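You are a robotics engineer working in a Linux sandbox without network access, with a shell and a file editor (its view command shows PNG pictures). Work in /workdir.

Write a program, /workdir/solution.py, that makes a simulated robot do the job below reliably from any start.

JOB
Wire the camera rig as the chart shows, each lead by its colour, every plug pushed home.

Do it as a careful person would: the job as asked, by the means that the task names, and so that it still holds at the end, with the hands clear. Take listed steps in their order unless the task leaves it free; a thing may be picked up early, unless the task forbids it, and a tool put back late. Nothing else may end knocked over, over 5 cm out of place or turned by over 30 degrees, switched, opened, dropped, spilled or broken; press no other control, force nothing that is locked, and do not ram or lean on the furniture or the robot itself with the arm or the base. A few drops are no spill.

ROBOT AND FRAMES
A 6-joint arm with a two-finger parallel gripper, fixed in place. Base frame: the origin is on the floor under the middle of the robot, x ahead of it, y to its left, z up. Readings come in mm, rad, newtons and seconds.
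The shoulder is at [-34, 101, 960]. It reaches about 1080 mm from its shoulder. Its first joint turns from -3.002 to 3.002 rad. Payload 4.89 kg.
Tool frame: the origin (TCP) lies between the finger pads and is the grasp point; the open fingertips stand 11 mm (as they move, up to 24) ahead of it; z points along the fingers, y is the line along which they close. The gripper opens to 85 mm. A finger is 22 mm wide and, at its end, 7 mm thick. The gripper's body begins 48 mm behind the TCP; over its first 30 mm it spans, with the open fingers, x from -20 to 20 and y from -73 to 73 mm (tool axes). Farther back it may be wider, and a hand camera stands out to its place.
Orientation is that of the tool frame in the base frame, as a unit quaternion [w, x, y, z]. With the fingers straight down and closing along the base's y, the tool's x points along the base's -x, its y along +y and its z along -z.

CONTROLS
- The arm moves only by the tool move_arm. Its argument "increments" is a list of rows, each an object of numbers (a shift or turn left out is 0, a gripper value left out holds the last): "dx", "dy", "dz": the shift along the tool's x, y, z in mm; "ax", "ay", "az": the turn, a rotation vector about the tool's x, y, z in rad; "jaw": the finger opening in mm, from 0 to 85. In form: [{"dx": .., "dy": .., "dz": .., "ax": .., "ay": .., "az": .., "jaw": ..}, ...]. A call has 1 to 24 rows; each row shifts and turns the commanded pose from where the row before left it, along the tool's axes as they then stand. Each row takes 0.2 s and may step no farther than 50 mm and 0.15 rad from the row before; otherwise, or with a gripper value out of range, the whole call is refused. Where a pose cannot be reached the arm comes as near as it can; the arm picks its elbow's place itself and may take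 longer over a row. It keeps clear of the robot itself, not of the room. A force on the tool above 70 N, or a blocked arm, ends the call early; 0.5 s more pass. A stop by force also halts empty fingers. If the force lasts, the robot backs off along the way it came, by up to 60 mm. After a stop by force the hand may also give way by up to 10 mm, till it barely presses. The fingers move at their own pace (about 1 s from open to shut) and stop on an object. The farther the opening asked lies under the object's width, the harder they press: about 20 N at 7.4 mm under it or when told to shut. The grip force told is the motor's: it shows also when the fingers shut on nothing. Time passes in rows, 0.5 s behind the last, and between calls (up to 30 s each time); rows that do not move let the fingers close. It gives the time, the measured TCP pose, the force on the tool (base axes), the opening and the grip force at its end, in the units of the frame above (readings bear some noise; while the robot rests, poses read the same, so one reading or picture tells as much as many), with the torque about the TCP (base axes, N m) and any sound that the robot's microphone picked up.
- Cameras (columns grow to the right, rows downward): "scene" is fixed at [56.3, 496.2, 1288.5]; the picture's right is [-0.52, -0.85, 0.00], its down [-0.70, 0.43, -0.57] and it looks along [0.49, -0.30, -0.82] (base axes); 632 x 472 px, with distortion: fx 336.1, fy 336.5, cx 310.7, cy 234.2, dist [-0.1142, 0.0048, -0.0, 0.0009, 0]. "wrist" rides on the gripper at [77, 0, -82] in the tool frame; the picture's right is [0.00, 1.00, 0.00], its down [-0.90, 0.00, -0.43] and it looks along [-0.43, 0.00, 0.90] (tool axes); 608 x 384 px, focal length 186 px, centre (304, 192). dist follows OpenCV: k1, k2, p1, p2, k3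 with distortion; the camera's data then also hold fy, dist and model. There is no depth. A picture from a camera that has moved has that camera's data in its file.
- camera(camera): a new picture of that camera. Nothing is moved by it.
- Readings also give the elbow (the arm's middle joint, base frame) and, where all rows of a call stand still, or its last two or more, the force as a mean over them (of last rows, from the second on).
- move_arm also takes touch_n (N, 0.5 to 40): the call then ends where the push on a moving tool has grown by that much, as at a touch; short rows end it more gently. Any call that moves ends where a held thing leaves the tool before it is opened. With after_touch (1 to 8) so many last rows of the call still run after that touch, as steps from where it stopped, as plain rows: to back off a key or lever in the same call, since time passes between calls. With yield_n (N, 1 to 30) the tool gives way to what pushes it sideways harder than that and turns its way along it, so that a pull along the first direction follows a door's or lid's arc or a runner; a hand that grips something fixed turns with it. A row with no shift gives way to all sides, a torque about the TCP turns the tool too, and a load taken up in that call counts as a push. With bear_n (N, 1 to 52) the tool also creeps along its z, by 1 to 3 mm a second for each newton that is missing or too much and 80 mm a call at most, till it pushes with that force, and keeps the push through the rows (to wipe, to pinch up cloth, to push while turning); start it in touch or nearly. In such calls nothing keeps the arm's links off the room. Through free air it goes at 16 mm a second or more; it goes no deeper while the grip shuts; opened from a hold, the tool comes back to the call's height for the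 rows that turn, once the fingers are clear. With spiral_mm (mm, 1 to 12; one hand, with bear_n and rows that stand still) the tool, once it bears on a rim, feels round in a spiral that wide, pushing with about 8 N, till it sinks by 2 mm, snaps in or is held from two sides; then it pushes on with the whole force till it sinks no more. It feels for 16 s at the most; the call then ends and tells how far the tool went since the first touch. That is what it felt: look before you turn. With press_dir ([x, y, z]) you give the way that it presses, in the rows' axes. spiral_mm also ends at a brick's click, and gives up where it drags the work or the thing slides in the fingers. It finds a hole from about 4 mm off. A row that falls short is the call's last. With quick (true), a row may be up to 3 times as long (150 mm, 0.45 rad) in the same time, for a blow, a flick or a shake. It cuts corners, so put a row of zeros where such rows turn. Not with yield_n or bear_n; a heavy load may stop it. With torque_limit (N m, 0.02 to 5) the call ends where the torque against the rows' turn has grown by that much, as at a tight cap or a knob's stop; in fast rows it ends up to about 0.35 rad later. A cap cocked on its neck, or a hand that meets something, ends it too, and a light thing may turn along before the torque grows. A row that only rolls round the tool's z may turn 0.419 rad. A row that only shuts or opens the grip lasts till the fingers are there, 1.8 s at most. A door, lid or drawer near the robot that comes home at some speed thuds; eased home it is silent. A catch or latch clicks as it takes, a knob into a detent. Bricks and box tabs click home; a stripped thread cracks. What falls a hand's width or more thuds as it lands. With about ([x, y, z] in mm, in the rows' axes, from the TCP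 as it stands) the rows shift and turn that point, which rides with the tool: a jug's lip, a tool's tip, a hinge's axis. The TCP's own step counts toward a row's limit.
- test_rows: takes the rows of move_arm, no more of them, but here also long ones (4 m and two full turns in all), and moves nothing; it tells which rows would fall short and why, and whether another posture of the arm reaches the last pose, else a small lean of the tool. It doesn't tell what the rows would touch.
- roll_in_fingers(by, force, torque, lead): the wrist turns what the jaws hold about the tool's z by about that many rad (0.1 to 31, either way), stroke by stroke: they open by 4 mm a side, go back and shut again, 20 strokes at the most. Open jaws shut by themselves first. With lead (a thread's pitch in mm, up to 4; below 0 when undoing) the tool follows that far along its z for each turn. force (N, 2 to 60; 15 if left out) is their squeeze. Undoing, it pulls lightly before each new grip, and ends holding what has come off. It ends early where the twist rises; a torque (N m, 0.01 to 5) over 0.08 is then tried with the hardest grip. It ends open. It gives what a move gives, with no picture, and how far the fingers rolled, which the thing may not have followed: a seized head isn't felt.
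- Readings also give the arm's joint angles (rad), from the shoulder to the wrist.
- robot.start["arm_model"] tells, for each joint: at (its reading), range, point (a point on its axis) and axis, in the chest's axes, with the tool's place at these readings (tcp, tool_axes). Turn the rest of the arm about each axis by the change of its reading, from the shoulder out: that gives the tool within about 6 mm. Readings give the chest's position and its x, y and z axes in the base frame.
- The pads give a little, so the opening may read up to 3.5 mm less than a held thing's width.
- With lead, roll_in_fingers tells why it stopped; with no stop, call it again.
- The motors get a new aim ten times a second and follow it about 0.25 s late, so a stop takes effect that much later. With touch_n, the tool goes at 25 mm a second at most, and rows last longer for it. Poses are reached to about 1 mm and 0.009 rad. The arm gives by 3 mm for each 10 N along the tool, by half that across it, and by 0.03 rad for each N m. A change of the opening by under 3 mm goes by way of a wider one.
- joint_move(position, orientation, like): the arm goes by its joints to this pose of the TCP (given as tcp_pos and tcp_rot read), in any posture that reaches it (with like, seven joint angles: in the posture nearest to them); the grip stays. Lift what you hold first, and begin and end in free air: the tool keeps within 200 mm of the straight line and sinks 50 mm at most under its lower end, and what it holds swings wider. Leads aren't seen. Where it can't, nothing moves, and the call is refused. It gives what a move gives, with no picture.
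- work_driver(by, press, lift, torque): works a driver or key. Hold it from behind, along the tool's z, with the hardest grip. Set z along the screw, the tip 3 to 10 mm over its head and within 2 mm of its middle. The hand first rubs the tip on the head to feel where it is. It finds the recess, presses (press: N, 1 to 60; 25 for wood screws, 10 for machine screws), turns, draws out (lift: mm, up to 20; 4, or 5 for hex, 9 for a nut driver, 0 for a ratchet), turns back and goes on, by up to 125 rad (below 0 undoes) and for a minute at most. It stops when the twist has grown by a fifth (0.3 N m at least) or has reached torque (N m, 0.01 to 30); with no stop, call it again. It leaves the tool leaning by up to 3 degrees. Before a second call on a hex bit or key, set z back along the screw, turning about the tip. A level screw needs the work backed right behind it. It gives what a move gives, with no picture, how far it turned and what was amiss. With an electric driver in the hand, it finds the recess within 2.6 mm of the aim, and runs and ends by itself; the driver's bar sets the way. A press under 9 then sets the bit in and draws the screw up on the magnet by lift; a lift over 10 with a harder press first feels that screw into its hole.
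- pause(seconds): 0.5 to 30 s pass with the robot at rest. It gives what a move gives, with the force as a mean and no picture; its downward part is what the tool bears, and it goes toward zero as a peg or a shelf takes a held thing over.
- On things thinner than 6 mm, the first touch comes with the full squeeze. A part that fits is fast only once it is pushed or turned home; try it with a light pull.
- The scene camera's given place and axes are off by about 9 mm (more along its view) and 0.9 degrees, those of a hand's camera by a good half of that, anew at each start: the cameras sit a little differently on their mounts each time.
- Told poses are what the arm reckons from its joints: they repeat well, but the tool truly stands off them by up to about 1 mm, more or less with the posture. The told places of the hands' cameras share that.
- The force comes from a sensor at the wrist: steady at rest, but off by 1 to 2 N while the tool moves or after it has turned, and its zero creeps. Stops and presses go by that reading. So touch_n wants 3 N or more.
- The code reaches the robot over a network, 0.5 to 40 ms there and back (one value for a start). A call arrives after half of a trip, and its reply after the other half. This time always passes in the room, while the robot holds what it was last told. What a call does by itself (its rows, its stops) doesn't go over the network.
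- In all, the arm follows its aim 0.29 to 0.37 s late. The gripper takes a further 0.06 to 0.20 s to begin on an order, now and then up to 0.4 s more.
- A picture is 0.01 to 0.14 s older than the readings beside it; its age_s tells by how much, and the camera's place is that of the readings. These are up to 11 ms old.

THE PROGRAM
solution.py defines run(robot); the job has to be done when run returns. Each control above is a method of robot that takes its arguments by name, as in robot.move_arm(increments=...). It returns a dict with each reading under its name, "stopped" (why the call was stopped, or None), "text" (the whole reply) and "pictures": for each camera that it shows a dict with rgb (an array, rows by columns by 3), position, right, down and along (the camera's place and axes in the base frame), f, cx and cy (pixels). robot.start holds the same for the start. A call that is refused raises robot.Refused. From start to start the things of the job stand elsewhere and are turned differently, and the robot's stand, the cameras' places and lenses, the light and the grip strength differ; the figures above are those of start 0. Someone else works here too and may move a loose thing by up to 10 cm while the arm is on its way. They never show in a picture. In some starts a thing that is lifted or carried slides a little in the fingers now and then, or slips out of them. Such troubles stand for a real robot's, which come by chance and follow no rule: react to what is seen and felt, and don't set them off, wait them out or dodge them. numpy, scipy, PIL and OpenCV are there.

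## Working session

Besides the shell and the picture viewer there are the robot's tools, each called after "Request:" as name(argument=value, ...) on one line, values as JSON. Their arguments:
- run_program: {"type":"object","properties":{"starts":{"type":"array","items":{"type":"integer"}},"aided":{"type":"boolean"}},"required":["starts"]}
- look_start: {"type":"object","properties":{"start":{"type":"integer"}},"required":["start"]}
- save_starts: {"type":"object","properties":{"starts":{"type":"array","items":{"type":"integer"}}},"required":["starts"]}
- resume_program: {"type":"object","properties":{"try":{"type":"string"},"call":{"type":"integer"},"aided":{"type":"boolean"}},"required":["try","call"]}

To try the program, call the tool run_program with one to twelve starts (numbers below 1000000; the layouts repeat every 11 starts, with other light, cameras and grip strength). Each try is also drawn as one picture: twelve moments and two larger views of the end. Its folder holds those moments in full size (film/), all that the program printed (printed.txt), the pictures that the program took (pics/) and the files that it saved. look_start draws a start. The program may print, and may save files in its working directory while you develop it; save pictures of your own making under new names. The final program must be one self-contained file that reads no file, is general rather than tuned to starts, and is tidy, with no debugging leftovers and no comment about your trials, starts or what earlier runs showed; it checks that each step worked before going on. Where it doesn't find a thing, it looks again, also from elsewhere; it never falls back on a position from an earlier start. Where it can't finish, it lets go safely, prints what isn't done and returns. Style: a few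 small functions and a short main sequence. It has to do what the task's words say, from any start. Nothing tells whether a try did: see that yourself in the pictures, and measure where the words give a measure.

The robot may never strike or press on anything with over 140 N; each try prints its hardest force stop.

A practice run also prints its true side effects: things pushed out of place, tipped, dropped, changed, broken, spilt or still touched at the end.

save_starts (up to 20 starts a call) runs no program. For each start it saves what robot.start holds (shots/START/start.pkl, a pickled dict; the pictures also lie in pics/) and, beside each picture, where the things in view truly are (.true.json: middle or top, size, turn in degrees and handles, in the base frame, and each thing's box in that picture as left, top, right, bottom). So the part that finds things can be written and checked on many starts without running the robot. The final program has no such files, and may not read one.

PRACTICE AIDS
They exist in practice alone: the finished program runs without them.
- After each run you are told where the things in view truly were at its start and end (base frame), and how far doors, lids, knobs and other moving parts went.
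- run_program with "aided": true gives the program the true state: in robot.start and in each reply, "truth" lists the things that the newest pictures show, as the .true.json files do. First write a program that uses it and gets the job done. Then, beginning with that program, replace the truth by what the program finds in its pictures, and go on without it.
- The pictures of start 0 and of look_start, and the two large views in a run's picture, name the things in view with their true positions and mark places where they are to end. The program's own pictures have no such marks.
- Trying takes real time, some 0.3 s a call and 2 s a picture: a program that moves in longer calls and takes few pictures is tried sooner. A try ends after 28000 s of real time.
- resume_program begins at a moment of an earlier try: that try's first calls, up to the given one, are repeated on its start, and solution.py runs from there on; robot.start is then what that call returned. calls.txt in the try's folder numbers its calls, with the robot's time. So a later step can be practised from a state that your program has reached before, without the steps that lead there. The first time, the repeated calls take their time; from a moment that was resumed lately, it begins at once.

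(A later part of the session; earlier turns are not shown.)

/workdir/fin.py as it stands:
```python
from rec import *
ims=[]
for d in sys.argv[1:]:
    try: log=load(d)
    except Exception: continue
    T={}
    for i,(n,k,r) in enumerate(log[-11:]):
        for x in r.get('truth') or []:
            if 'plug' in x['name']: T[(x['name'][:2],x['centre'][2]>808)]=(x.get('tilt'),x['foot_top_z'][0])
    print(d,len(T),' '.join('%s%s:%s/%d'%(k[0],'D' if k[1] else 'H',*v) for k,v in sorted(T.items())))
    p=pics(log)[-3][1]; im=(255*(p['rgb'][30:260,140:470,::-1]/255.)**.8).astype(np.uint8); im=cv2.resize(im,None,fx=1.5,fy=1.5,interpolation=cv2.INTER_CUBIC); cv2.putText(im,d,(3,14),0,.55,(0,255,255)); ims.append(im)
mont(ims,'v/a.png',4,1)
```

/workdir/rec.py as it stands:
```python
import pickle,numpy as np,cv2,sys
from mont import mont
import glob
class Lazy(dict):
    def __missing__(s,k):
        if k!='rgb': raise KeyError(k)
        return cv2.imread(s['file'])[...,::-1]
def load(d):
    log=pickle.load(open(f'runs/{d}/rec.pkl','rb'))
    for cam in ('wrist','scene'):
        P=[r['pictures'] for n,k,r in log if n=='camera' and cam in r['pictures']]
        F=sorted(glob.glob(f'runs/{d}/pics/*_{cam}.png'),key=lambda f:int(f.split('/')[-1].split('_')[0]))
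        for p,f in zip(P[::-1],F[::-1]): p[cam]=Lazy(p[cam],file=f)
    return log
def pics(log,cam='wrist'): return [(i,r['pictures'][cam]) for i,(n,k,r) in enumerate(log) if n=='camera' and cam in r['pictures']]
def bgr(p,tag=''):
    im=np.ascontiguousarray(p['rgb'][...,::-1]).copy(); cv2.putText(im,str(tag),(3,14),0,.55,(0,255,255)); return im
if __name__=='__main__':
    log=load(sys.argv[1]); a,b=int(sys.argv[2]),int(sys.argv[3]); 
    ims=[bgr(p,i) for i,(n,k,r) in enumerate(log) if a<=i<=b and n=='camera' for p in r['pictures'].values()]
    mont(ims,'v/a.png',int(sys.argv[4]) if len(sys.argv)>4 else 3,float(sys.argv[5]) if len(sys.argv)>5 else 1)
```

Request:
run_program(starts=[48,51,58,59,62,69,49,50,52,53,54,55], aided=true)

```text
start 48: the program ran to its end; ended at 1164 s after 615 calls; force stops 0; side effects: none; picture: runs/025_start48/film.png
truly, at the start (base frame, mm): blue lead middle [744.0, -147.0, 743.0]; blue plug middle [624.0, -133.0, 747.0], turned 167.0 degrees; blue plug middle [635.0, -95.0, 747.0], turned 119.0 degrees; green lead middle [862.0, 460.0, 743.0]; green plug middle [742.0, 423.0, 747.0], turned 175.0 degrees; green plug middle [750.0, 442.0, 747.0], turned -6.0 degrees; yellow lead middle [693.0, -163.0, 746.0]; yellow plug middle [590.0, -227.0, 747.0], turned 28.0 degrees; yellow plug middle [571.0, -192.0, 747.0], turned -6.0 degrees; purple lead middle [695.0, 589.0, 743.0]; purple plug middle [571.0, 567.0, 747.0], turned -111.0 degrees; purple plug middle [575.0, 606.0, 747.0], turned -99.0 degrees; orange lead middle [763.0, 520.0, 743.0]; orange plug middle [638.0, 517.0, 747.0], turned -96.0 degrees; orange plug middle [645.0, 556.0, 747.0], turned 21.0 degrees; red lead middle [842.0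, -89.0, 743.0]
truly, at the end (base frame, mm): blue lead middle [696.0, 271.0, 848.0]; blue plug middle [742.0, 340.0, 819.0], turned -93.0 degrees; blue plug middle [609.0, 328.0, 798.0], turned -95.0 degrees; green lead middle [698.0, 211.0, 835.0]; green plug middle [606.0, 278.0, 798.0], turned -93.0 degrees; green plug middle [724.0, 102.0, 818.0], turned 88.0 degrees; yellow lead middle [689.0, 292.0, 828.0]; yellow plug middle [602.0, 229.0, 796.0], turned 178.0 degrees; yellow plug middle [736.0, 289.0, 816.0], turned -102.0 degrees; purple lead middle [687.0, 242.0, 831.0]; purple plug middle [599.0, 179.0, 796.0], turned 179.0 degrees; purple plug middle [732.0, 219.0, 816.0], turned -49.0 degrees; orange lead middle [707.0, 136.0, 851.0]; orange plug middle [721.0, 53.0, 816.0], turned 23.0 degrees; orange plug middle [596.0, 129.0, 796.0], turned -94.0 degrees; red lead middle [664.0, 105.0, 814.0]
All six leads are connected.

start 51: the program ran to its end; ended at 1125 s after 569 calls; force stops 0; side effects: none; picture: runs/025_start51/film.png
truly, at the start (base frame, mm): blue lead middle [742.0, -61.0, 744.0]; blue plug middle [643.0, -131.0, 747.0], turned 41.0 degrees; blue plug middle [625.0, -94.0, 747.0], turned -85.0 degrees; green lead middle [833.0, 499.0, 744.0]; green plug middle [712.0, 489.0, 747.0], turned -9.0 degrees; green plug middle [715.0, 528.0, 747.0], turned -93.0 degrees; yellow lead middle [756.0, -211.0, 743.0]; yellow plug middle [633.0, -223.0, 747.0], turned -24.0 degrees; yellow plug middle [635.0, -183.0, 747.0], turned -35.0 degrees; purple lead middle [677.0, 684.0, 743.0]; purple plug middle [570.0, 622.0, 747.0], turned 1.0 degrees; purple plug middle [556.0, 659.0, 747.0], turned -10.0 degrees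; orange lead middle [734.0, 486.0, 743.0]; orange plug middle [611.0, 468.0, 747.0], turned -175.0 degrees; orange plug middle [612.0, 508.0, 747.0], turned -98.0 degrees; red lead middle [783.0, -35.0, 745.0]
truly, at the end (base frame, mm): blue lead middle [714.0, 271.0, 847.0]; blue plug middle [619.0, 320.0, 798.0], turned -91.0 degrees; blue plug middle [749.0, 335.0, 818.0], turned -91.0 degrees; green lead middle [660.0, 149.0, 827.0]; green plug middle [745.0, 100.0, 819.0], turned 87.0 degrees; green plug middle [618.0, 269.0, 800.0], turned 89.0 degrees; yellow lead middle [658.0, 299.0, 816.0]; yellow plug middle [749.0, 287.0, 816.0], turned 112.0 degrees; yellow plug middle [617.0, 221.0, 796.0], turned -89.0 degrees; purple lead middle [673.0, 260.0, 825.0]; purple plug middle [747.0, 217.0, 816.0], turned 111.0 degrees; purple plug middle [616.0, 171.0, 796.0], turned -1.0 degrees; orange lead middle [713.0, 50.0, 809.0]; orange plug middle [615.0, 121.0, 796.0], turned 87.0 degrees; orange plug middle [744.0, 51.0, 816.0], turned 20.0 degrees; red lead middle [667.0, 153.0, 813.0]
All six leads are connected.

start 58: the program ran to its end; ended at 4312 s after 2061 calls; force stops 3, the hardest at 70 N; side effects: none; picture: runs/025_start58/film.png
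truly, at the start (base frame, mm): blue lead middle [737.0, -197.0, 743.0]; blue plug middle [631.0, -257.0, 747.0], turned 70.0 degrees; blue plug middle [618.0, -220.0, 747.0], turned -71.0 degrees; green lead middle [700.0, 292.0, 743.0]; green plug middle [605.0, 217.0, 747.0], turned -93.0 degrees; green plug middle [602.0, 257.0, 747.0], turned -154.0 degrees; yellow lead middle [764.0, -341.0, 743.0]; yellow plug middle [644.0, -374.0, 747.0], turned -14.0 degrees; yellow plug middle [640.0, -334.0, 747.0], turned -25.0 degrees; purple lead middle [875.0, 438.0, 743.0]; purple plug middle [762.0, 488.0, 747.0], turned -53.0 degrees; purple plug middle [784.0, 522.0, 747.0], turned -64.0 degrees; orange lead middle [795.0, 311.0, 743.0]; orange plug middle [675.0, 339.0, 747.0], turned -22.0 degrees; orange plug middle [691.0, 376.0, 747.0], turned -19.0 degrees; red lead middle [730.0, -128.0, 743.0]
truly, at the end (base frame, mm): blue lead middle [838.0, 467.0, 758.0]; blue plug middle [815.0, 448.0, 747.0], turned -141.0 degrees; green lead middle [710.0, 75.0, 827.0]; green plug middle [751.0, -2.0, 818.0], turned 68.0 degrees; green plug middle [685.0, 201.0, 798.0], turned -112.0 degrees; yellow lead middle [742.0, 213.0, 810.0]; yellow plug middle [814.0, 175.0, 817.0], turned -59.0 degrees; yellow plug middle [669.0, 154.0, 796.0], turned -20.0 degrees; purple lead middle [747.0, 272.0, 771.0]; purple plug middle [631.0, 350.0, 747.0], turned 106.0 degrees; orange lead middle [693.0, -43.0, 798.0]; orange plug middle [635.0, 60.0, 796.0], turned -4.0 degrees; orange plug middle [735.0, -47.0, 817.0], turned -9.0 degrees; red lead middle [677.0, 87.0, 813.0]; red plug middle [618.0, 13.0, 798.0], turned 164.0 degrees; red plug middle [775.0, 64.0, 818.0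], turned -134.0 degrees
Not done, still to be connected: red, orange, yellow, green, blue, purple

start 59: the program ran to its end; ended at 1204 s after 614 calls; force stops 0; side effects: none; picture: runs/025_start59/film.png
truly, at the start (base frame, mm): blue lead middle [744.0, -147.0, 743.0]; blue plug middle [624.0, -133.0, 747.0], turned 167.0 degrees; blue plug middle [635.0, -95.0, 747.0], turned 119.0 degrees; green lead middle [862.0, 460.0, 743.0]; green plug middle [742.0, 423.0, 747.0], turned 175.0 degrees; green plug middle [750.0, 442.0, 747.0], turned -6.0 degrees; yellow lead middle [693.0, -163.0, 746.0]; yellow plug middle [590.0, -227.0, 747.0], turned 28.0 degrees; yellow plug middle [571.0, -192.0, 747.0], turned -6.0 degrees; purple lead middle [695.0, 589.0, 743.0]; purple plug middle [571.0, 567.0, 747.0], turned -111.0 degrees; purple plug middle [575.0, 606.0, 747.0], turned -99.0 degrees; orange lead middle [763.0, 520.0, 743.0]; orange plug middle [638.0, 517.0, 747.0], turned -96.0 degrees; orange plug middle [645.0, 556.0, 747.0], turned 21.0 degrees; red lead middle [842.0, -89.0, 743.0]
truly, at the end (base frame, mm): blue lead middle [719.0, 341.0, 811.0]; blue plug middle [740.0, 337.0, 818.0], turned -94.0 degrees; blue plug middle [608.0, 329.0, 798.0], turned -95.0 degrees; green lead middle [710.0, 219.0, 829.0]; green plug middle [606.0, 278.0, 798.0], turned 85.0 degrees; green plug middle [724.0, 101.0, 818.0], turned 88.0 degrees; yellow lead middle [701.0, 211.0, 858.0]; yellow plug middle [736.0, 289.0, 816.0], turned -29.0 degrees; yellow plug middle [602.0, 229.0, 796.0], turned -95.0 degrees; purple lead middle [712.0, 210.0, 824.0]; purple plug middle [599.0, 179.0, 796.0], turned 177.0 degrees;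 purple plug middle [732.0, 219.0, 816.0], turned -50.0 degrees; orange lead middle [705.0, 125.0, 867.0]; orange plug middle [721.0, 53.0, 816.0], turned 21.0 degrees; orange plug middle [596.0, 129.0, 796.0], turned -6.0 degrees; red lead middle [664.0, 105.0, 813.0]
All six leads are connected.

start 62: the program ran to its end; ended at 1313 s after 700 calls; force stops 0; side effects: none; picture: runs/025_start62/film.png
truly, at the start (base frame, mm): blue lead middle [742.0, -61.0, 744.0]; blue plug middle [643.0, -130.0, 747.0], turned 41.0 degrees; blue plug middle [625.0, -94.0, 747.0], turned -85.0 degrees; green lead middle [833.0, 499.0, 744.0]; green plug middle [712.0, 489.0, 747.0], turned -9.0 degrees; green plug middle [715.0, 529.0, 747.0], turned -93.0 degrees; yellow lead middle [756.0, -211.0, 743.0]; yellow plug middle [633.0, -223.0, 747.0], turned -24.0 degrees; yellow plug middle [635.0, -183.0, 747.0], turned -35.0 degrees; purple lead middle [677.0, 684.0, 743.0]; purple plug middle [570.0, 622.0, 747.0], turned 1.0 degrees; purple plug middle [555.0, 659.0, 747.0], turned -10.0 degrees; orange lead middle [734.0, 487.0, 743.0]; orange plug middle [611.0, 468.0, 747.0], turned -175.0 degrees; orange plug middle [611.0, 508.0, 747.0], turned -98.0 degrees; red lead middle [783.0, -35.0, 745.0]
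truly, at the end (base frame, mm): blue lead middle [699.0, 273.0, 823.0]; blue plug middle [619.0, 319.0, 799.0], turned -92.0 degrees; blue plug middle [749.0, 335.0, 818.0], turned -92.0 degrees; green lead middle [660.0, 151.0, 817.0]; green plug middle [745.0, 100.0, 818.0], turned 87.0 degrees; green plug middle [618.0, 270.0, 799.0], turned 87.0 degrees; yellow lead middle [678.0, 306.0, 809.0]; yellow plug middle [748.0, 288.0, 816.0], turned 112.0 degrees; yellow plug middle [617.0, 221.0, 796.0], turned -85.0 degrees; purple lead middle [710.0, 137.0, 843.0]; purple plug middle [747.0, 218.0, 816.0], turned -72.0 degrees; purple plug middle [616.0, 171.0, 796.0], turned -1.0 degrees; orange lead middle [715.0, 51.0, 809.0]; orange plug middle [615.0, 121.0, 796.0], turned 79.0 degrees; orange plug middle [744.0, 52.0, 816.0], turned 18.0 degrees; red lead middle [647.0, 154.0, 822.0]
All six leads are connected.

start 69: the program ran to its end; ended at 1498 s after 734 calls; force stops 0; side effects: none; picture: runs/025_start69/film.png
truly, at the start (base frame, mm): blue lead middle [737.0, -197.0, 743.0]; blue plug middle [632.0, -257.0, 747.0], turned 70.0 degrees; blue plug middle [618.0, -220.0, 747.0], turned -71.0 degrees; green lead middle [700.0, 293.0, 743.0]; green plug middle [605.0, 217.0, 747.0], turned -93.0 degrees; green plug middle [602.0, 257.0, 747.0], turned -154.0 degrees; yellow lead middle [764.0, -341.0, 743.0]; yellow plug middle [644.0, -374.0, 747.0], turned -14.0 degrees; yellow plug middle [640.0, -334.0, 747.0], turned -25.0 degrees; purple lead middle [875.0, 438.0, 743.0]; purple plug middle [762.0, 488.0, 747.0], turned -53.0 degrees; purple plug middle [784.0, 522.0, 747.0], turned -64.0 degrees; orange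 lead middle [795.0, 312.0, 743.0]; orange plug middle [675.0, 339.0, 747.0], turned -22.0 degrees; orange plug middle [691.0, 376.0, 747.0], turned -19.0 degrees; red lead middle [730.0, -128.0, 743.0]
truly, at the end (base frame, mm): blue lead middle [770.0, 171.0, 807.0]; blue plug middle [828.0, 219.0, 818.0], turned -92.0 degrees; blue plug middle [698.0, 205.0, 800.0], turned -90.0 degrees; green lead middle [760.0, 46.0, 843.0]; green plug middle [698.0, 154.0, 799.0], turned 90.0 degrees; green plug middle [829.0, -17.0, 818.0], turned 90.0 degrees; yellow lead middle [784.0, 186.0, 815.0]; yellow plug middle [828.0, 171.0, 816.0], turned 6.0 degrees; yellow plug middle [699.0, 102.0, 796.0], turned -86.0 degrees; purple lead middle [794.0, 21.0, 826.0]; purple plug middle [829.0, 101.0, 816.0], turned -29.0 degrees; purple plug middle [699.0, 52.0, 796.0], turned -86.0 degrees; orange lead middle [759.0, -93.0, 828.0]; orange plug middle [699.0, 2.0, 796.0], turned 88.0 degrees; orange plug middle [829.0, -65.0, 816.0], turned -112.0 degrees; red lead middle [814.0, -36.0, 818.0]
All six leads are connected.

start 49: the program ran to its end; ended at 1660 s after 828 calls; force stops 0; side effects: none; picture: runs/025_start49/film.png
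truly, at the start (base frame, mm): blue lead middle [809.0, -195.0, 743.0]; blue plug middle [688.0, -185.0, 747.0], turned -30.0 degrees; blue plug middle [698.0, -146.0, 747.0], turned -67.0 degrees; green lead middle [821.0, 408.0, 743.0]; green plug middle [699.0, 388.0, 747.0], turned 172.0 degrees; green plug middle [703.0, 429.0, 747.0], turned 3.0 degrees; yellow lead middle [669.0, -239.0, 743.0]; yellow plug middle [562.0, -294.0, 747.0], turned -5.0 degrees; yellow plug middle [545.0, -258.0, 747.0], turned -140.0 degrees; purple lead middle [633.0, 403.0, 743.0]; purple plug middle [509.0, 414.0, 747.0], turned 174.0 degrees; purple plug middle [520.0, 452.0, 747.0], turned -26.0 degrees; orange lead middle [705.0, 558.0, 743.0]; orange plug middle [611.0, 477.0, 747.0], turned 11.0 degrees; orange plug middle [590.0, 511.0, 747.0], turned 0.0 degrees; red lead middle [695.0, -57.0, 743.0]
truly, at the end (base frame, mm): blue lead middle [651.0, 312.0, 806.0]; blue plug middle [676.0, 304.0, 819.0], turned -84.0 degrees; blue plug middle [548.0, 276.0, 798.0], turned -84.0 degrees; green lead middle [624.0, 145.0, 844.0]; green plug middle [551.0, 226.0, 798.0], turned 93.0 degrees; green plug middle [693.0, 67.0, 819.0], turned -86.0 degrees; yellow lead middle [643.0, 229.0, 828.0]; yellow plug middle [555.0, 176.0, 796.0], turned 167.0 degrees; yellow plug middle [679.0, 255.0, 816.0], turned 173.0 degrees; purple lead middle [639.0, 86.0, 827.0]; purple plug middle [559.0, 126.0, 796.0], turned -48.0 degrees; purple plug middle [685.0, 185.0, 816.0], turned -109.0 degrees; orange lead middle [653.0, 107.0, 854.0]; orange plug middle [563.0, 76.0, 796.0], turned -179.0 degrees; orange plug middle [697.0, 20.0, 816.0], turned 31.0 degrees; red lead middle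 [630.0, 63.0, 810.0]
All six leads are connected.

start 50: the program ran to its end; ended at 1072 s after 545 calls; force stops 0; side effects: none; picture: runs/025_start50/film.png
truly, at the start (base frame, mm): blue lead middle [727.0, -155.0, 743.0]; blue plug middle [626.0, -222.0, 747.0], turned 43.0 degrees; blue plug middle [609.0, -186.0, 747.0], turned -154.0 degrees; green lead middle [593.0, 409.0, 743.0]; green plug middle [485.0, 353.0, 747.0], turned 120.0 degrees; green plug middle [473.0, 391.0, 747.0], turned -180.0 degrees; yellow lead middle [689.0, -281.0, 743.0]; yellow plug middle [585.0, -349.0, 747.0], turned 4.0 degrees; yellow plug middle [569.0, -313.0, 747.0], turned -7.0 degrees; purple lead middle [734.0, 501.0, 743.0]; purple plug middle [613.0, 473.0, 747.0], turned -45.0 degrees; purple plug middle [611.0, 514.0, 747.0], turned 4.0 degrees; orange lead middle [586.0, 502.0, 743.0]; orange plug middle [480.0, 438.0, 747.0], turned -161.0 degrees; orange plug middle [465.0, 475.0, 747.0], turned -60.0 degrees; red lead middle [589.0, -162.0, 744.0]
truly, at the end (base frame, mm): blue lead middle [606.0, 282.0, 817.0]; blue plug middle [517.0, 243.0, 798.0], turned 94.0 degrees; blue plug middle [646.0, 269.0, 818.0], turned -84.0 degrees; green lead middle [584.0, 85.0, 803.0]; green plug middle [662.0, 33.0, 818.0], turned -87.0 degrees; green plug middle [520.0, 195.0, 799.0], turned -86.0 degrees; yellow lead middle [591.0, 216.0, 817.0]; yellow plug middle [524.0, 144.0, 796.0], turned 95.0 degrees; yellow plug middle [649.0, 221.0, 816.0], turned -18.0 degrees; purple lead middle [604.0, 71.0, 838.0]; purple plug middle [527.0, 94.0, 796.0], turned 141.0 degrees; purple plug middle [654.0, 151.0, 816.0], turned -44.0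 degrees; orange lead middle [621.0, -5.0, 805.0]; orange plug middle [531.0, 44.0, 796.0], turned -177.0 degrees; orange plug middle [665.0, -15.0, 816.0], turned 25.0 degrees; red lead middle [635.0, -5.0, 812.0]
All six leads are connected.

start 52: the program ran to its end; ended at 1259 s after 650 calls; force stops 0; side effects: none; picture: runs/025_start52/film.png
truly, at the start (base frame, mm): blue lead middle [834.0, -294.0, 744.0]; blue plug middle [712.0, -288.0, 747.0], turned -11.0 degrees; blue plug middle [722.0, -251.0, 747.0], turned -87.0 degrees; green lead middle [863.0, 371.0, 744.0]; green plug middle [775.0, 284.0, 747.0], turned 153.0 degrees; green plug middle [755.0, 319.0, 747.0], turned 140.0 degrees; yellow lead middle [751.0, -337.0, 743.0]; yellow plug middle [644.0, -396.0, 747.0], turned 40.0 degrees; yellow plug middle [628.0, -360.0, 747.0], turned -147.0 degrees; purple lead middle [838.0, 429.0, 743.0]; purple plug middle [721.0, 469.0, 747.0], turned -82.0 degrees; purple plug middle [739.0, 505.0, 747.0], turned -135.0 degrees; orange lead middle [739.0, 341.0, 744.0]; orange plug middle [618.0, 328.0, 747.0], turned 27.0 degrees; orange plug middle [620.0, 369.0, 747.0], turned 58.0 degrees; red lead middle [786.0, -170.0, 743.0]
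truly, at the end (base frame, mm): blue lead middle [773.0, 201.0, 817.0]; blue plug middle [680.0, 174.0, 798.0], turned 89.0 degrees; blue plug middle [810.0, 185.0, 818.0], turned -92.0 degrees; green lead middle [723.0, -2.0, 823.0]; green plug middle [800.0, -51.0, 818.0], turned -94.0 degrees; green plug middle [677.0, 124.0, 798.0], turned -94.0 degrees; yellow lead middle [730.0, 167.0, 831.0]; yellow plug middle [675.0, 74.0, 796.0], turned 88.0 degrees; yellow plug middle [808.0, 137.0, 816.0], turned 110.0 degrees; purple lead middle [775.0, 95.0, 831.0]; purple plug middle [805.0, 67.0, 816.0], turned -44.0 degrees; purple plug middle [673.0, 25.0, 796.0], turned -2.0 degrees; orange lead middle [726.0, -111.0, 806.0]; orange plug middle [670.0, -26.0, 796.0], turned 83.0 degrees; orange plug middle [797.0, -98.0, 816.0], turned -113.0 degrees; red lead middle [690.0, 5.0, 818.0]
All six leads are connected.

start 53: the program ran to its end; ended at 1130 s after 585 calls; force stops 0; side effects: none; picture: runs/025_start53/film.png
truly, at the start (base frame, mm): blue lead middle [673.0, -245.0, 743.0]; blue plug middle [559.0, -267.0, 747.0], turned -82.0 degrees; blue plug middle [550.0, -228.0, 747.0], turned 177.0 degrees; green lead middle [768.0, 303.0, 743.0]; green plug middle [649.0, 277.0, 747.0], turned 72.0 degrees; green plug middle [647.0, 317.0, 747.0], turned 14.0 degrees; yellow lead middle [869.0, -331.0, 743.0]; yellow plug middle [755.0, -379.0, 747.0], turned -7.0 degrees; yellow plug middle [745.0, -340.0, 747.0], turned -18.0 degrees; purple lead middle [752.0, 578.0, 743.0]; purple plug middle [659.0, 496.0, 747.0], turned -12.0 degrees; purple plug middle [637.0, 530.0, 747.0], turned -28.0 degrees; orange lead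 middle [673.0, 358.0, 743.0]; orange plug middle [550.0, 343.0, 747.0], turned -22.0 degrees; orange plug middle [551.0, 383.0, 747.0], turned -33.0 degrees; red lead middle [852.0, -203.0, 743.0]
truly, at the end (base frame, mm): blue lead middle [709.0, 232.0, 815.0]; blue plug middle [618.0, 197.0, 798.0], turned 89.0 degrees; blue plug middle [748.0, 207.0, 818.0], turned -91.0 degrees; green lead middle [683.0, 30.0, 829.0]; green plug middle [736.0, -28.0, 818.0], turned 86.0 degrees; green plug middle [615.0, 147.0, 798.0], turned -94.0 degrees; yellow lead middle [703.0, 178.0, 817.0]; yellow plug middle [746.0, 159.0, 816.0], turned 1.0 degrees; yellow plug middle [613.0, 97.0, 796.0], turned -88.0 degrees; purple lead middle [683.0, 43.0, 809.0]; purple plug middle [610.0, 47.0, 796.0], turned 23.0 degrees; purple plug middle [742.0, 90.0, 816.0], turned 115.0 degrees; orange lead middle [703.0, -77.0, 816.0]; orange plug middle [607.0, -3.0, 796.0], turned 87.0 degrees; orange plug middle [734.0, -76.0, 816.0], turned 19.0 degrees; red lead middle [726.0, -36.0, 824.0]
All six leads are connected.

start 54: the program ran to its end; ended at 1103 s after 580 calls; force stops 0; side effects: none; picture: runs/025_start54/film.png
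truly, at the start (base frame, mm): blue lead middle [879.0, -330.0, 743.0]; blue plug middle [768.0, -280.0, 747.0], turned -26.0 degrees; blue plug middle [790.0, -246.0, 747.0], turned -87.0 degrees; green lead middle [907.0, 294.0, 743.0]; green plug middle [784.0, 282.0, 747.0], turned 163.0 degrees; green plug middle [792.0, 321.0, 747.0], turned 108.0 degrees; yellow lead middle [826.0, -443.0, 743.0]; yellow plug middle [708.0, -406.0, 747.0], turned -47.0 degrees; yellow plug middle [725.0, -370.0, 747.0], turned -57.0 degrees; purple lead middle [829.0, 443.0, 743.0]; purple plug middle [705.0, 445.0, 747.0], turned -30.0 degrees; purple plug middle [712.0, 484.0, 747.0], turned -41.0 degrees; orange lead middle [805.0, 344.0, 743.0]; orange plug middle [680.0, 331.0, 747.0], turned -132.0 degrees; orange plug middle [697.0, 368.0, 747.0], turned 1.0 degrees; red lead middle [769.0, -189.0, 743.0]
truly, at the end (base frame, mm): blue lead middle [837.0, 205.0, 806.0]; blue plug middle [854.0, 201.0, 818.0], turned -92.0 degrees; blue plug middle [723.0, 193.0, 799.0], turned -94.0 degrees; green lead middle [755.0, 9.0, 826.0]; green plug middle [840.0, -34.0, 818.0], turned 85.0 degrees; green plug middle [721.0, 140.0, 799.0], turned 86.0 degrees; yellow lead middle [806.0, 71.0, 848.0]; yellow plug middle [718.0, 92.0, 796.0], turned 176.0 degrees; yellow plug middle [851.0, 153.0, 816.0], turned -6.0 degrees; purple lead middle [774.0, 126.0, 824.0]; purple plug middle [847.0, 83.0, 816.0], turned 109.0 degrees; purple plug middle [715.0, 42.0, 796.0], turned -67.0 degrees; orange lead middle [817.0, -80.0, 838.0]; orange plug middle [712.0, -8.0, 796.0], turned 176.0 degrees; orange plug middle [838.0, -82.0, 816.0], turned 18.0 degrees; red lead middle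 [826.0, -40.0, 828.0]
All six leads are connected.

start 55: the program ran to its end; ended at 1219 s after 641 calls; force stops 0; side effects: none; picture: runs/025_start55/film.png
truly, at the start (base frame, mm): blue lead middle [677.0, -18.0, 743.0]; blue plug middle [573.0, -80.0, 747.0], turned 41.0 degrees; blue plug middle [558.0, -43.0, 747.0], turned -49.0 degrees; green lead middle [798.0, 539.0, 744.0]; green plug middle [682.0, 498.0, 747.0], turned 114.0 degrees; green plug middle [676.0, 547.0, 747.0], turned 7.0 degrees; yellow lead middle [730.0, -175.0, 743.0]; yellow plug middle [606.0, -173.0, 747.0], turned -30.0 degrees; yellow plug middle [613.0, -134.0, 747.0], turned -41.0 degrees; purple lead middle [627.0, 602.0, 743.0]; purple plug middle [507.0, 572.0, 747.0], turned 26.0 degrees; purple plug middle [504.0, 611.0, 747.0], turned -20.0 degrees; orange lead middle [682.0, 544.0, 743.0]; orange plug middle [578.0, 482.0, 747.0], turned 15.0 degrees; orange plug middle [558.0, 517.0, 747.0], turned -124.0 degrees; red lead middle [755.0, 32.0, 767.0]
truly, at the end (base frame, mm): blue lead middle [635.0, 427.0, 800.0]; blue plug middle [550.0, 388.0, 799.0], turned 85.0 degrees; blue plug middle [681.0, 390.0, 818.0], turned -95.0 degrees; green lead middle [635.0, 263.0, 844.0]; green plug middle [546.0, 339.0, 800.0], turned -95.0 degrees; green plug middle [657.0, 155.0, 818.0], turned 85.0 degrees; yellow lead middle [637.0, 359.0, 819.0]; yellow plug middle [676.0, 342.0, 816.0], turned -2.0 degrees; yellow plug middle [540.0, 286.0, 796.0], turned -105.0 degrees; purple lead middle [604.0, 316.0, 813.0]; purple plug middle [669.0, 272.0, 816.0], turned 106.0 degrees; purple plug middle [535.0, 237.0, 796.0], turned 19.0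 degrees; orange lead middle [601.0, 99.0, 824.0]; orange plug middle [653.0, 107.0, 816.0], turned 17.0 degrees; orange plug middle [531.0, 187.0, 796.0], turned 152.0 degrees; red lead middle [646.0, 133.0, 819.0]
All six leads are connected.
```

```bash
cd /workdir; cp -r src src_025; python3 lg.py 025_start58:0:26 | cut -c1-420; python3 fin.py $(ls runs | grep -E "^025_") 
```

```text
== 025_start58
38 n0 re(605,-128,747,-154,0,-1) >703,-275,-154,L0.92 T t1.1/1.1 in9y-2.0OK10.2
84 n1 re(775,-226,747,-95,1,5) >859,-239,-78,L0.8 a(2,-2) sq? t1.6/1.5 in5y0.0OK9.9
128 n2 pu(764,486,747,146,1,-6) >751,469,129,L0.92 a(7,1) t0.7/0.7 in8y-0.4OK14.6
181 n3 pu(819,358,748,114,7,-5) c0.00/0.03 >859,385,96,L0.8 T a(2,1) sq? t1.2/1.0 in3y0.0OK14.2
225 n4 ye(645,-374,748,-174,0,0) L0.92 t0.2/0.3 in7y0.0OK14.4
266 n5 ye(767,417,747,119,0,-5) L0.92 sq? t0.9/0.9 in2y0.0OK14.5
303 n6 bl(616,-221,747,-169,0,-0) L1.05 t0.8/1.0 in6y-1.6OK9.6
345 n7 bl(787,427,747,103,1,-5) L0.8 t1.0/1.1 in0y0.0OK10.3
382 n8 gr(604,217,747,-176,0,-3) >643,445,167,L0.8 T a(4,1) sq? t0.3/0.1 in10y1.6OK9.4
431 n9 gr(810,-204,746,-88,3,8) >763,-215,-89,L0.8 T a(-7,-0) sq? t1.8/1.8 in1y-1.6OK10.0
481 n10 |pair 1.30 -> 0.32 or(712,409,748,-153,-2,-2) c0.30/0.24 >643,349,-153,L0.8 |slide -40 a(6,-0) a(4,0) t-0.4/-0.2 in11y0.4FAIL d8.1 s3.9 t-1.1/-1.0 in11y0.4OK13.6 |not standing purple 3
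547 n10 or(780,-291,747,-115,0,2) L0.8 t0.9/0.9 in4y0.0OK14.8
584 n11 |start over purple |[587] HEARD pop |[588] HEARD pop t-0.3/-0.2 in8y0.4OK14.8
617 n11 pu(720,366,747,84,0,-6) >727,373,84,L0.8 T sq? t1.2/1.3 in3y0.0FAIL d12.3 s11.7 sq? t-1.4/-1.5 |[660] HEARD pop T |sweep stopped in3y0.0FAIL d12.9 s5.2 sq? t-2.2/-2.0 in3y0.0FAIL d11.1 s3.7 sq? t-1.5/-1.2 T |sweep stopped in3y0.0FAIL d11.7 s10.9 |not standing green 1
720 n10 pu(778,-169,750,-55,13,2) >787,-179,-38,L0.8 T a(-10,0) a(-4,-1) sq? t0.1/0.4 in3y0.0FAIL d7.7 s7.3 sq? t-1.0/-0.8 T |sweep stopped in3y0.0FAIL d8.7 s6.8 sq? t-1.6/-1.4 in3y0.0FAIL d10.3 s3.9 sq? t-2.9/-2.9 in3y0.0FAIL d10.5 s9.0 T
829 n10 pu(728,-179,754,-81,27,16) >715,-155,-167,L0.8 T a(3,0) sq? t-2.1/-1.8 in3y0.0FAIL d5.2 s4.6 sq? t-1.8/-1.7 in3y0.0FAIL d10.2 s5.9 sq? t-2.9/-2.8 in3y0.0FAIL d14.9 s7.4 sq? t-2.9/-3.1 in3y0.0FAIL d15.4 s10.7 |mishap the plug isn't in the fingers |not standing yellow 2
934 n9 gr(818,-226,748,129,0,1) >715,-179,146,L0.8 T a(3,0) sq? t0.7/0.5 in1y-1.6OK10.3
979 n10 |start over yellow |[982] HEARD pop |[983] HEARD pop t-0.1/-0.1 in7y2.0OK14.6
1012 n10 ye(664,348,747,99,0,-6) >643,361,99,L0.8 T a(2,1) t1.0/0.9 in2y0.0OK14.8
1056 n11 |start over purple |[1059] HEARD pop sq? t1.0/0.3 in8y-1.2OK15.7
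1089 n11 |start over purple |[1092] HEARD pop t-0.3/-0.2 in8y0.4OK15.5
1122 n11 |start over purple |[1125] HEARD pop t-0.4/-0.4 in8y0.4OK15.6
1156 n11 pu(837,-189,747,-99,3,8) >607,-59,-82,L1.05 T T |not standing red 9 |not standing red 5 |not standing blue 0 |not standing green 10 |not standing orange 11 |not standing green 1 |not standing yellow 2 |not standing purple 8
1184 n3 bl(701,278,726,-37,-82,17)f0.00
1199 n3 or(624,113,720,-88,-11,-16)f0.00
1214 n3 or(615,62,758,-105,15,-19)f0.00
025_start48 10 blH:1/775 blD:11/795 grH:1/775 grD:1/795 orH:0/770 orD:0/790 puH:0/770 puD:0/790 yeH:0/770 yeD:0/790
025_start49 10 blH:1/775 blD:4/796 grH:2/775 grD:2/796 orH:0/770 orD:0/790 puH:0/770 puD:0/790 yeH:1/770 yeD:0/791
025_start50 10 blH:1/775 blD:0/795 grH:4/775 grD:0/795 orH:0/770 orD:0/790 puH:0/770 puD:0/790 yeH:0/770 yeD:0/790
025_start51 10 blH:1/775 blD:0/795 grH:4/777 grD:1/796 orH:0/770 orD:0/790 puH:0/770 puD:0/790 yeH:0/770 yeD:0/790
025_start52 11 blH:0/775 blD:0/795 grH:0/775 grD:1/795 orH:0/770 orD:0/790 puH:0/770 puD:0/790 reD:0/795 yeH:1/770 yeD:0/790
025_start53 10 blH:1/775 blD:1/795 grH:1/775 grD:0/795 orH:1/770 orD:0/790 puH:0/770 puD:0/790 yeH:0/770 yeD:0/790
025_start54 10 blH:5/776 blD:0/795 grH:5/775 grD:2/795 orH:0/770 orD:0/790 puH:0/771 puD:0/790 yeH:0/770 yeD:0/790
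025_start55 10 blH:6/776 blD:0/795 grH:8/776 grD:1/795 orH:1/770 orD:0/790 puH:0/770 puD:0/790 yeH:1/770 yeD:0/790
025_start58 9 blH:90/740 grH:0/775 grD:0/795 orH:0/771 orD:0/792 puH:19/750 reH:1/775 yeH:0/770 yeD:0/791
025_start59 10 blH:1/775 blD:0/795 grH:1/775 grD:0/795 orH:0/770 orD:0/790 puH:0/770 puD:0/790 yeH:0/770 yeD:0/790
025_start62 10 blH:6/775 blD:0/795 grH:3/775 grD:2/795 orH:1/771 orD:0/790 puH:0/770 puD:0/790 yeH:1/770 yeD:0/790
025_start69 10 blH:10/776 blD:0/795 grH:6/775 grD:0/795 orH:0/770 orD:0/790 puH:0/770 puD:1/790 yeH:0/770 yeD:0/790
```

```bash
cd /workdir; python3 lg.py 025_start69 025_start49 025_start62 025_start48 | cut -c1-330
```

```text
== 025_start69
36 n0 re(605,-127,747,-154,-0,-0) >703,-273,-154,L0.92 t1.8/1.5 in9y-2.0OK9.4
82 n1 re(772,-222,746,-96,1,6) c0.03/0.05 >859,-237,-79,L0.8 T t1.3/1.4 in5y0.0OK10.0
126 n2 |pair 0.95 -> 0.19 pu(763,487,746,146,1,-6) >751,471,129,L0.92 a(6,1) SHORT t0.9/0.7 in8y-0.4OK14.5
176 n3 SHORT pu(822,358,747,113,7,-4) c0.00/0.04 >859,387,95,L0.8 sq? t1.3/1.4 in3y0.0OK13.5 |[211] HEARD pop sq? t-1.7/-1.4 in3y0.0OK15.0
238 n4 ye(646,-373,746,-173,-0,0) L0.92 t1.0/0.9 in7y0.0OK14.9
279 n5 ye(773,418,747,120,-0,-4) L0.92 t1.4/1.2 in2y0.0OK13.5 |[306] HEARD pop t-2.6/-2.3 T |sweep stopped in2y0.0FAIL d11.0 s8.5 sq? t-1.6/-1.5 in2y0.0FAIL d12.7 s4.8 sq? t-2.1/-2.4 |[347] HEARD pop in2y0.0OK15.3 |not standing red 9
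365 n5 |start over red |[368] HEARD pop t-0.2/-0.4 in9y0.4OK11.1
399 n5 re(791,-222,746,-19,2,3) c0.00/0.05 >R679,-165,-71,L0.8 T
426 n5 re(679,-181,747,-58,3,11) L0.92 t4.3/4.2 in5y0.0OK10.2
465 n6 |pair 0.96 -> 0.21 bl(626,-258,746,-173,0,-1) L1.05 sq? t1.7/1.6 in6y-1.6OK10.4
507 n7 bl(776,402,746,117,0,-4) >775,411,117,L0.8 t1.9/2.0 in0y-1.6OK10.3
552 n8 or(692,375,747,156,-0,-2) L0.8 t0.8/0.7 in11y-2.0OK14.6
592 n9 or(768,-346,747,-103,0,5) L0.8 t0.4/0.7 in4y0.0OK14.4
629 n10 gr(601,257,747,-176,-0,-7) >643,327,-176,L0.92 T a(21,-3) a(12,-3) a(8,-0) sq? t4.5/0.8 in10y1.6OK10.2
686 n11 gr(826,-241,748,-93,10,8) >799,-261,-110,L0.8 a(-8,-1) sq? t0.9/1.0 in1y-1.6OK10.0
735 n12 |All six leads are connected.
== 025_start49
66 n0 re(590,-114,747,-156,0,2) L0.92 t1.3/1.1 in9y-2.0OK10.1
105 n1 re(611,-142,748,-98,3,4) L0.92 t1.2/1.0 in5y-0.8OK10.0
142 n2 pu(521,451,747,165,0,-0) L1.05 |[153] HEARD thud t1.1/1.2 in8y-2.0OK14.6
182 n3 pu(618,-103,747,-143,1,1) >592,-86,-160,L0.8 T a(2,1) sq? t-0.2/-0.1 in3y-0.4OK14.4
228 n4 |pair 1.14 -> 0.22 gr(654,423,748,152,3,-2) c0.14/0.10 >580,418,152,L0.8 |slide -32 a(-2,-0) a(25,2) |no grip [0.3 0.2 0.2 0. 0. ] 3.2
252 n4 |pair 1.52 -> 0.66 gr(629,450,748,-56,-6,-8) c0.09/0.10 >580,406,-56,L1.05 |slide -16 T T T |no grip [0.2 0.5 5.4 0. 0. ] 18.4
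278 n4 |pair 1.52 -> 0.40 gr(631,448,748,127,-3,-2) c0.17/0.16 >676,454,127,L0.8 |slide 8 a(3,1) sq? t2.0/5.6 T |sweep stopped in10y1.6FAIL d10.8 s7.6 sq? t1.5/-1.5 in10y1.6OK10.2
347 n5 gr(651,-110,748,-132,3,-0) >604,-134,-132,L0.92 t0.9/0.8 in1y-1.6OK9.8
394 n6 ye(546,-257,748,-155,0,-1) L1.05 t0.8/0.8 in7y-0.4OK14.6
435 n7 ye(765,455,749,75,-1,-39) >736,454,109,L0.8 T a(2,1) t1.7/1.8 in2y-0.4OK14.7
481 n8 bl(687,-185,747,165,0,-3) L0.92 sq? t1.3/1.3 in6y-1.6FAIL d7.5 s4.9 sq? t0.0/0.1 T |sweep stopped in6y-1.6FAIL d5.2 s6.1 sq? t-4.1/-2.0 in6y-1.6FAIL d7.4 s4.6 t-0.5/-0.4 in6y-1.6OK10.3
573 n9 bl(611,543,749,122,8,-11) c0.13/0.11 >604,586,122,L0.92 a(2,1) t1.9/2.2 in0y0.0OK10.2
617 n10 or(591,510,747,-148,0,1) >544,514,-165,L0.8 a(-4,0) t0.2/0.2 in11y0.4OK14.5
669 n11 or(675,-214,747,-111,0,3) L0.8 sq? t0.4/0.4 in4y1.6OK14.1 |[697] HEARD pop sq? t-0.4/-0.4 |[706] HEARD pop T |sweep stopped in4y1.6FAIL d11.5 s6.7 sq? t-0.8/-0.9 |[726] HEARD pop, snap |in 4 yaw 1.57 pop, snap depth 14.6 sank 6.7 [ 1. -1.2] 14.0 |not standing green 1
740 n11 gr(479,177,754,57,35,-6) >544,-86,143,L1.05 a(1,0) T a(-2,1) t1.3/1.3 in1y0.0OK9.7 |not standing red 5
785 n11 re(589,-73,749,129,0,-20) >568,-86,164,L1.05 T t1.5/1.6 in5y0.4OK9.4
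829 n12 |All six leads are connected.
== 025_start62
36 n0 re(663,-54,747,-179,0,0) c0.01/0.06 L0.8 t3.6/3.3 in9y-2.0OK10.9
75 n1 re(780,-130,748,-69,9,2) >752,-120,-69,L0.8 T a(4,1) t0.1/-0.0 in5y0.0FAIL d6.0 s5.5 t-1.2/-0.9 in5y0.0OK9.9
136 n2 gr(713,488,747,175,0,2) c0.00/0.06 >656,588,141,L0.92 T t3.4/3.4 in10y1.6OK9.5
185 n3 gr(719,-111,748,-104,7,8) >716,-132,-104,L0.8 T a(-9,0) t0.6/0.8 in1y-1.6OK9.5
234 n4 or(615,507,747,179,0,-1) >620,528,162,L0.8 T t2.8/2.6 in11y0.4OK14.8
282 n5 or(688,-242,750,-122,16,3) c0.01/0.07 >704,-144,-122,L1.05 T a(3,2) t1.6/1.6 in4y0.0OK14.5
326 n6 ye(640,-225,747,174,0,-1) L1.05 t4.7/4.8 in7y2.0OK15.1
366 n7 ye(681,525,747,114,0,-4) L0.8 sq? t3.3/3.2 in2y0.0OK14.7
403 n8 |pair 1.31 -> 1.40 bl(751,-26,755,25,-35,28)f0.13
420 n8 pu(573,622,747,-159,0,0) >596,600,149,L1.05 T a(12,5) a(6,0) t2.5/2.5 in8y-1.2OK14.8
472 n9 pu(690,456,752,124,24,-2) >644,480,124,L0.8 T a(-14,-0) T a(-4,1) T |no grip [-3.9 6.8 3.5 0. -0. ] 24.7
513 n9 pu(657,461,747,138,1,0) >692,492,137,L0.92 T a(-15,1) a(-5,-0) a(-2,1) sq? t2.6/2.5 in3y0.0FAIL d12.1 s10.5 sq? t-1.0/-1.0 T |sweep stopped in3y0.0OK14.3
584 n10 |pair 1.40 -> 0.25 bl(619,-93,748,-153,-1,7) L1.05 T T |no grip [-0. 0.2 5.1 -0. 0. ] 18.2 >596,-72,-153,L0.8 T T a(3,1) sq? t2.3/2.4 in6y0.0OK10.3
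645 n11 bl(727,587,749,121,3,-9) L0.92 sq? t4.2/4.3 T |sweep stopped in0y-1.6FAIL d6.9 s8.8 sq? t-1.3/-1.7 in0y-1.6OK9.5
701 n12 |All six leads are connected.
== 025_start48
36 n0 re(723,-68,747,179,0,0) >727,-47,162,L0.8 t3.0/2.9 in9y2.0OK10.4
83 n1 re(715,471,749,81,2,-20) >691,469,81,L0.8 T a(4,-0) t1.6/1.7 in5y0.0OK10.3
127 n2 |pair 1.18 -> 0.28 gr(751,441,748,-157,1,4) c0.26/0.24 >643,445,169,L0.8 |slide -32 a(20,1) a(6,2) T t2.3/2.3 in10y1.6OK10.0
181 n3 gr(663,-162,750,-119,12,-5) c0.06/0.08 >775,-83,-102,L0.8 |slide 16 T a(-2,0) t1.3/1.3 in1y-1.6OK10.5
231 n4 or(642,516,747,176,0,1) >643,493,159,L0.8 a(3,-0) t1.7/1.7 in11y0.4OK15.6
279 n5 or(699,-230,748,-103,1,2) L0.92 t1.1/1.2 in4y0.0OK15.1
316 n6 pu(579,605,747,175,0,0) >595,625,140,L1.05 sq? t2.1/2.2 in8y-0.8OK14.5
363 n7 pu(702,479,752,112,22,-1) >679,505,112,L0.8 T a(-4,-0) t1.6/1.8 in3y0.0OK14.7
411 n8 ye(578,-188,747,-147,0,1) L1.05 sq? t3.7/3.7 in7y-0.4OK14.4
452 n9 ye(721,514,747,97,1,-3) >691,517,97,L0.8 T a(2,-1) t1.9/1.7 in2y0.0OK14.7
496 n10 bl(624,-133,747,169,1,-0) L1.05 sq? t2.6/2.6 in6y-1.6OK9.1 |[528] HEARD pop sq? t-0.4/-0.6 in6y-1.6OK8.4 |[545] HEARD pop sq? t-0.4/-0.5 in6y-1.6OK9.6
571 n11 bl(712,488,747,122,1,-2) >679,517,122,L0.8 t2.5/2.3 in0y-1.6OK10.2
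616 n12 |All six leads are connected.
```

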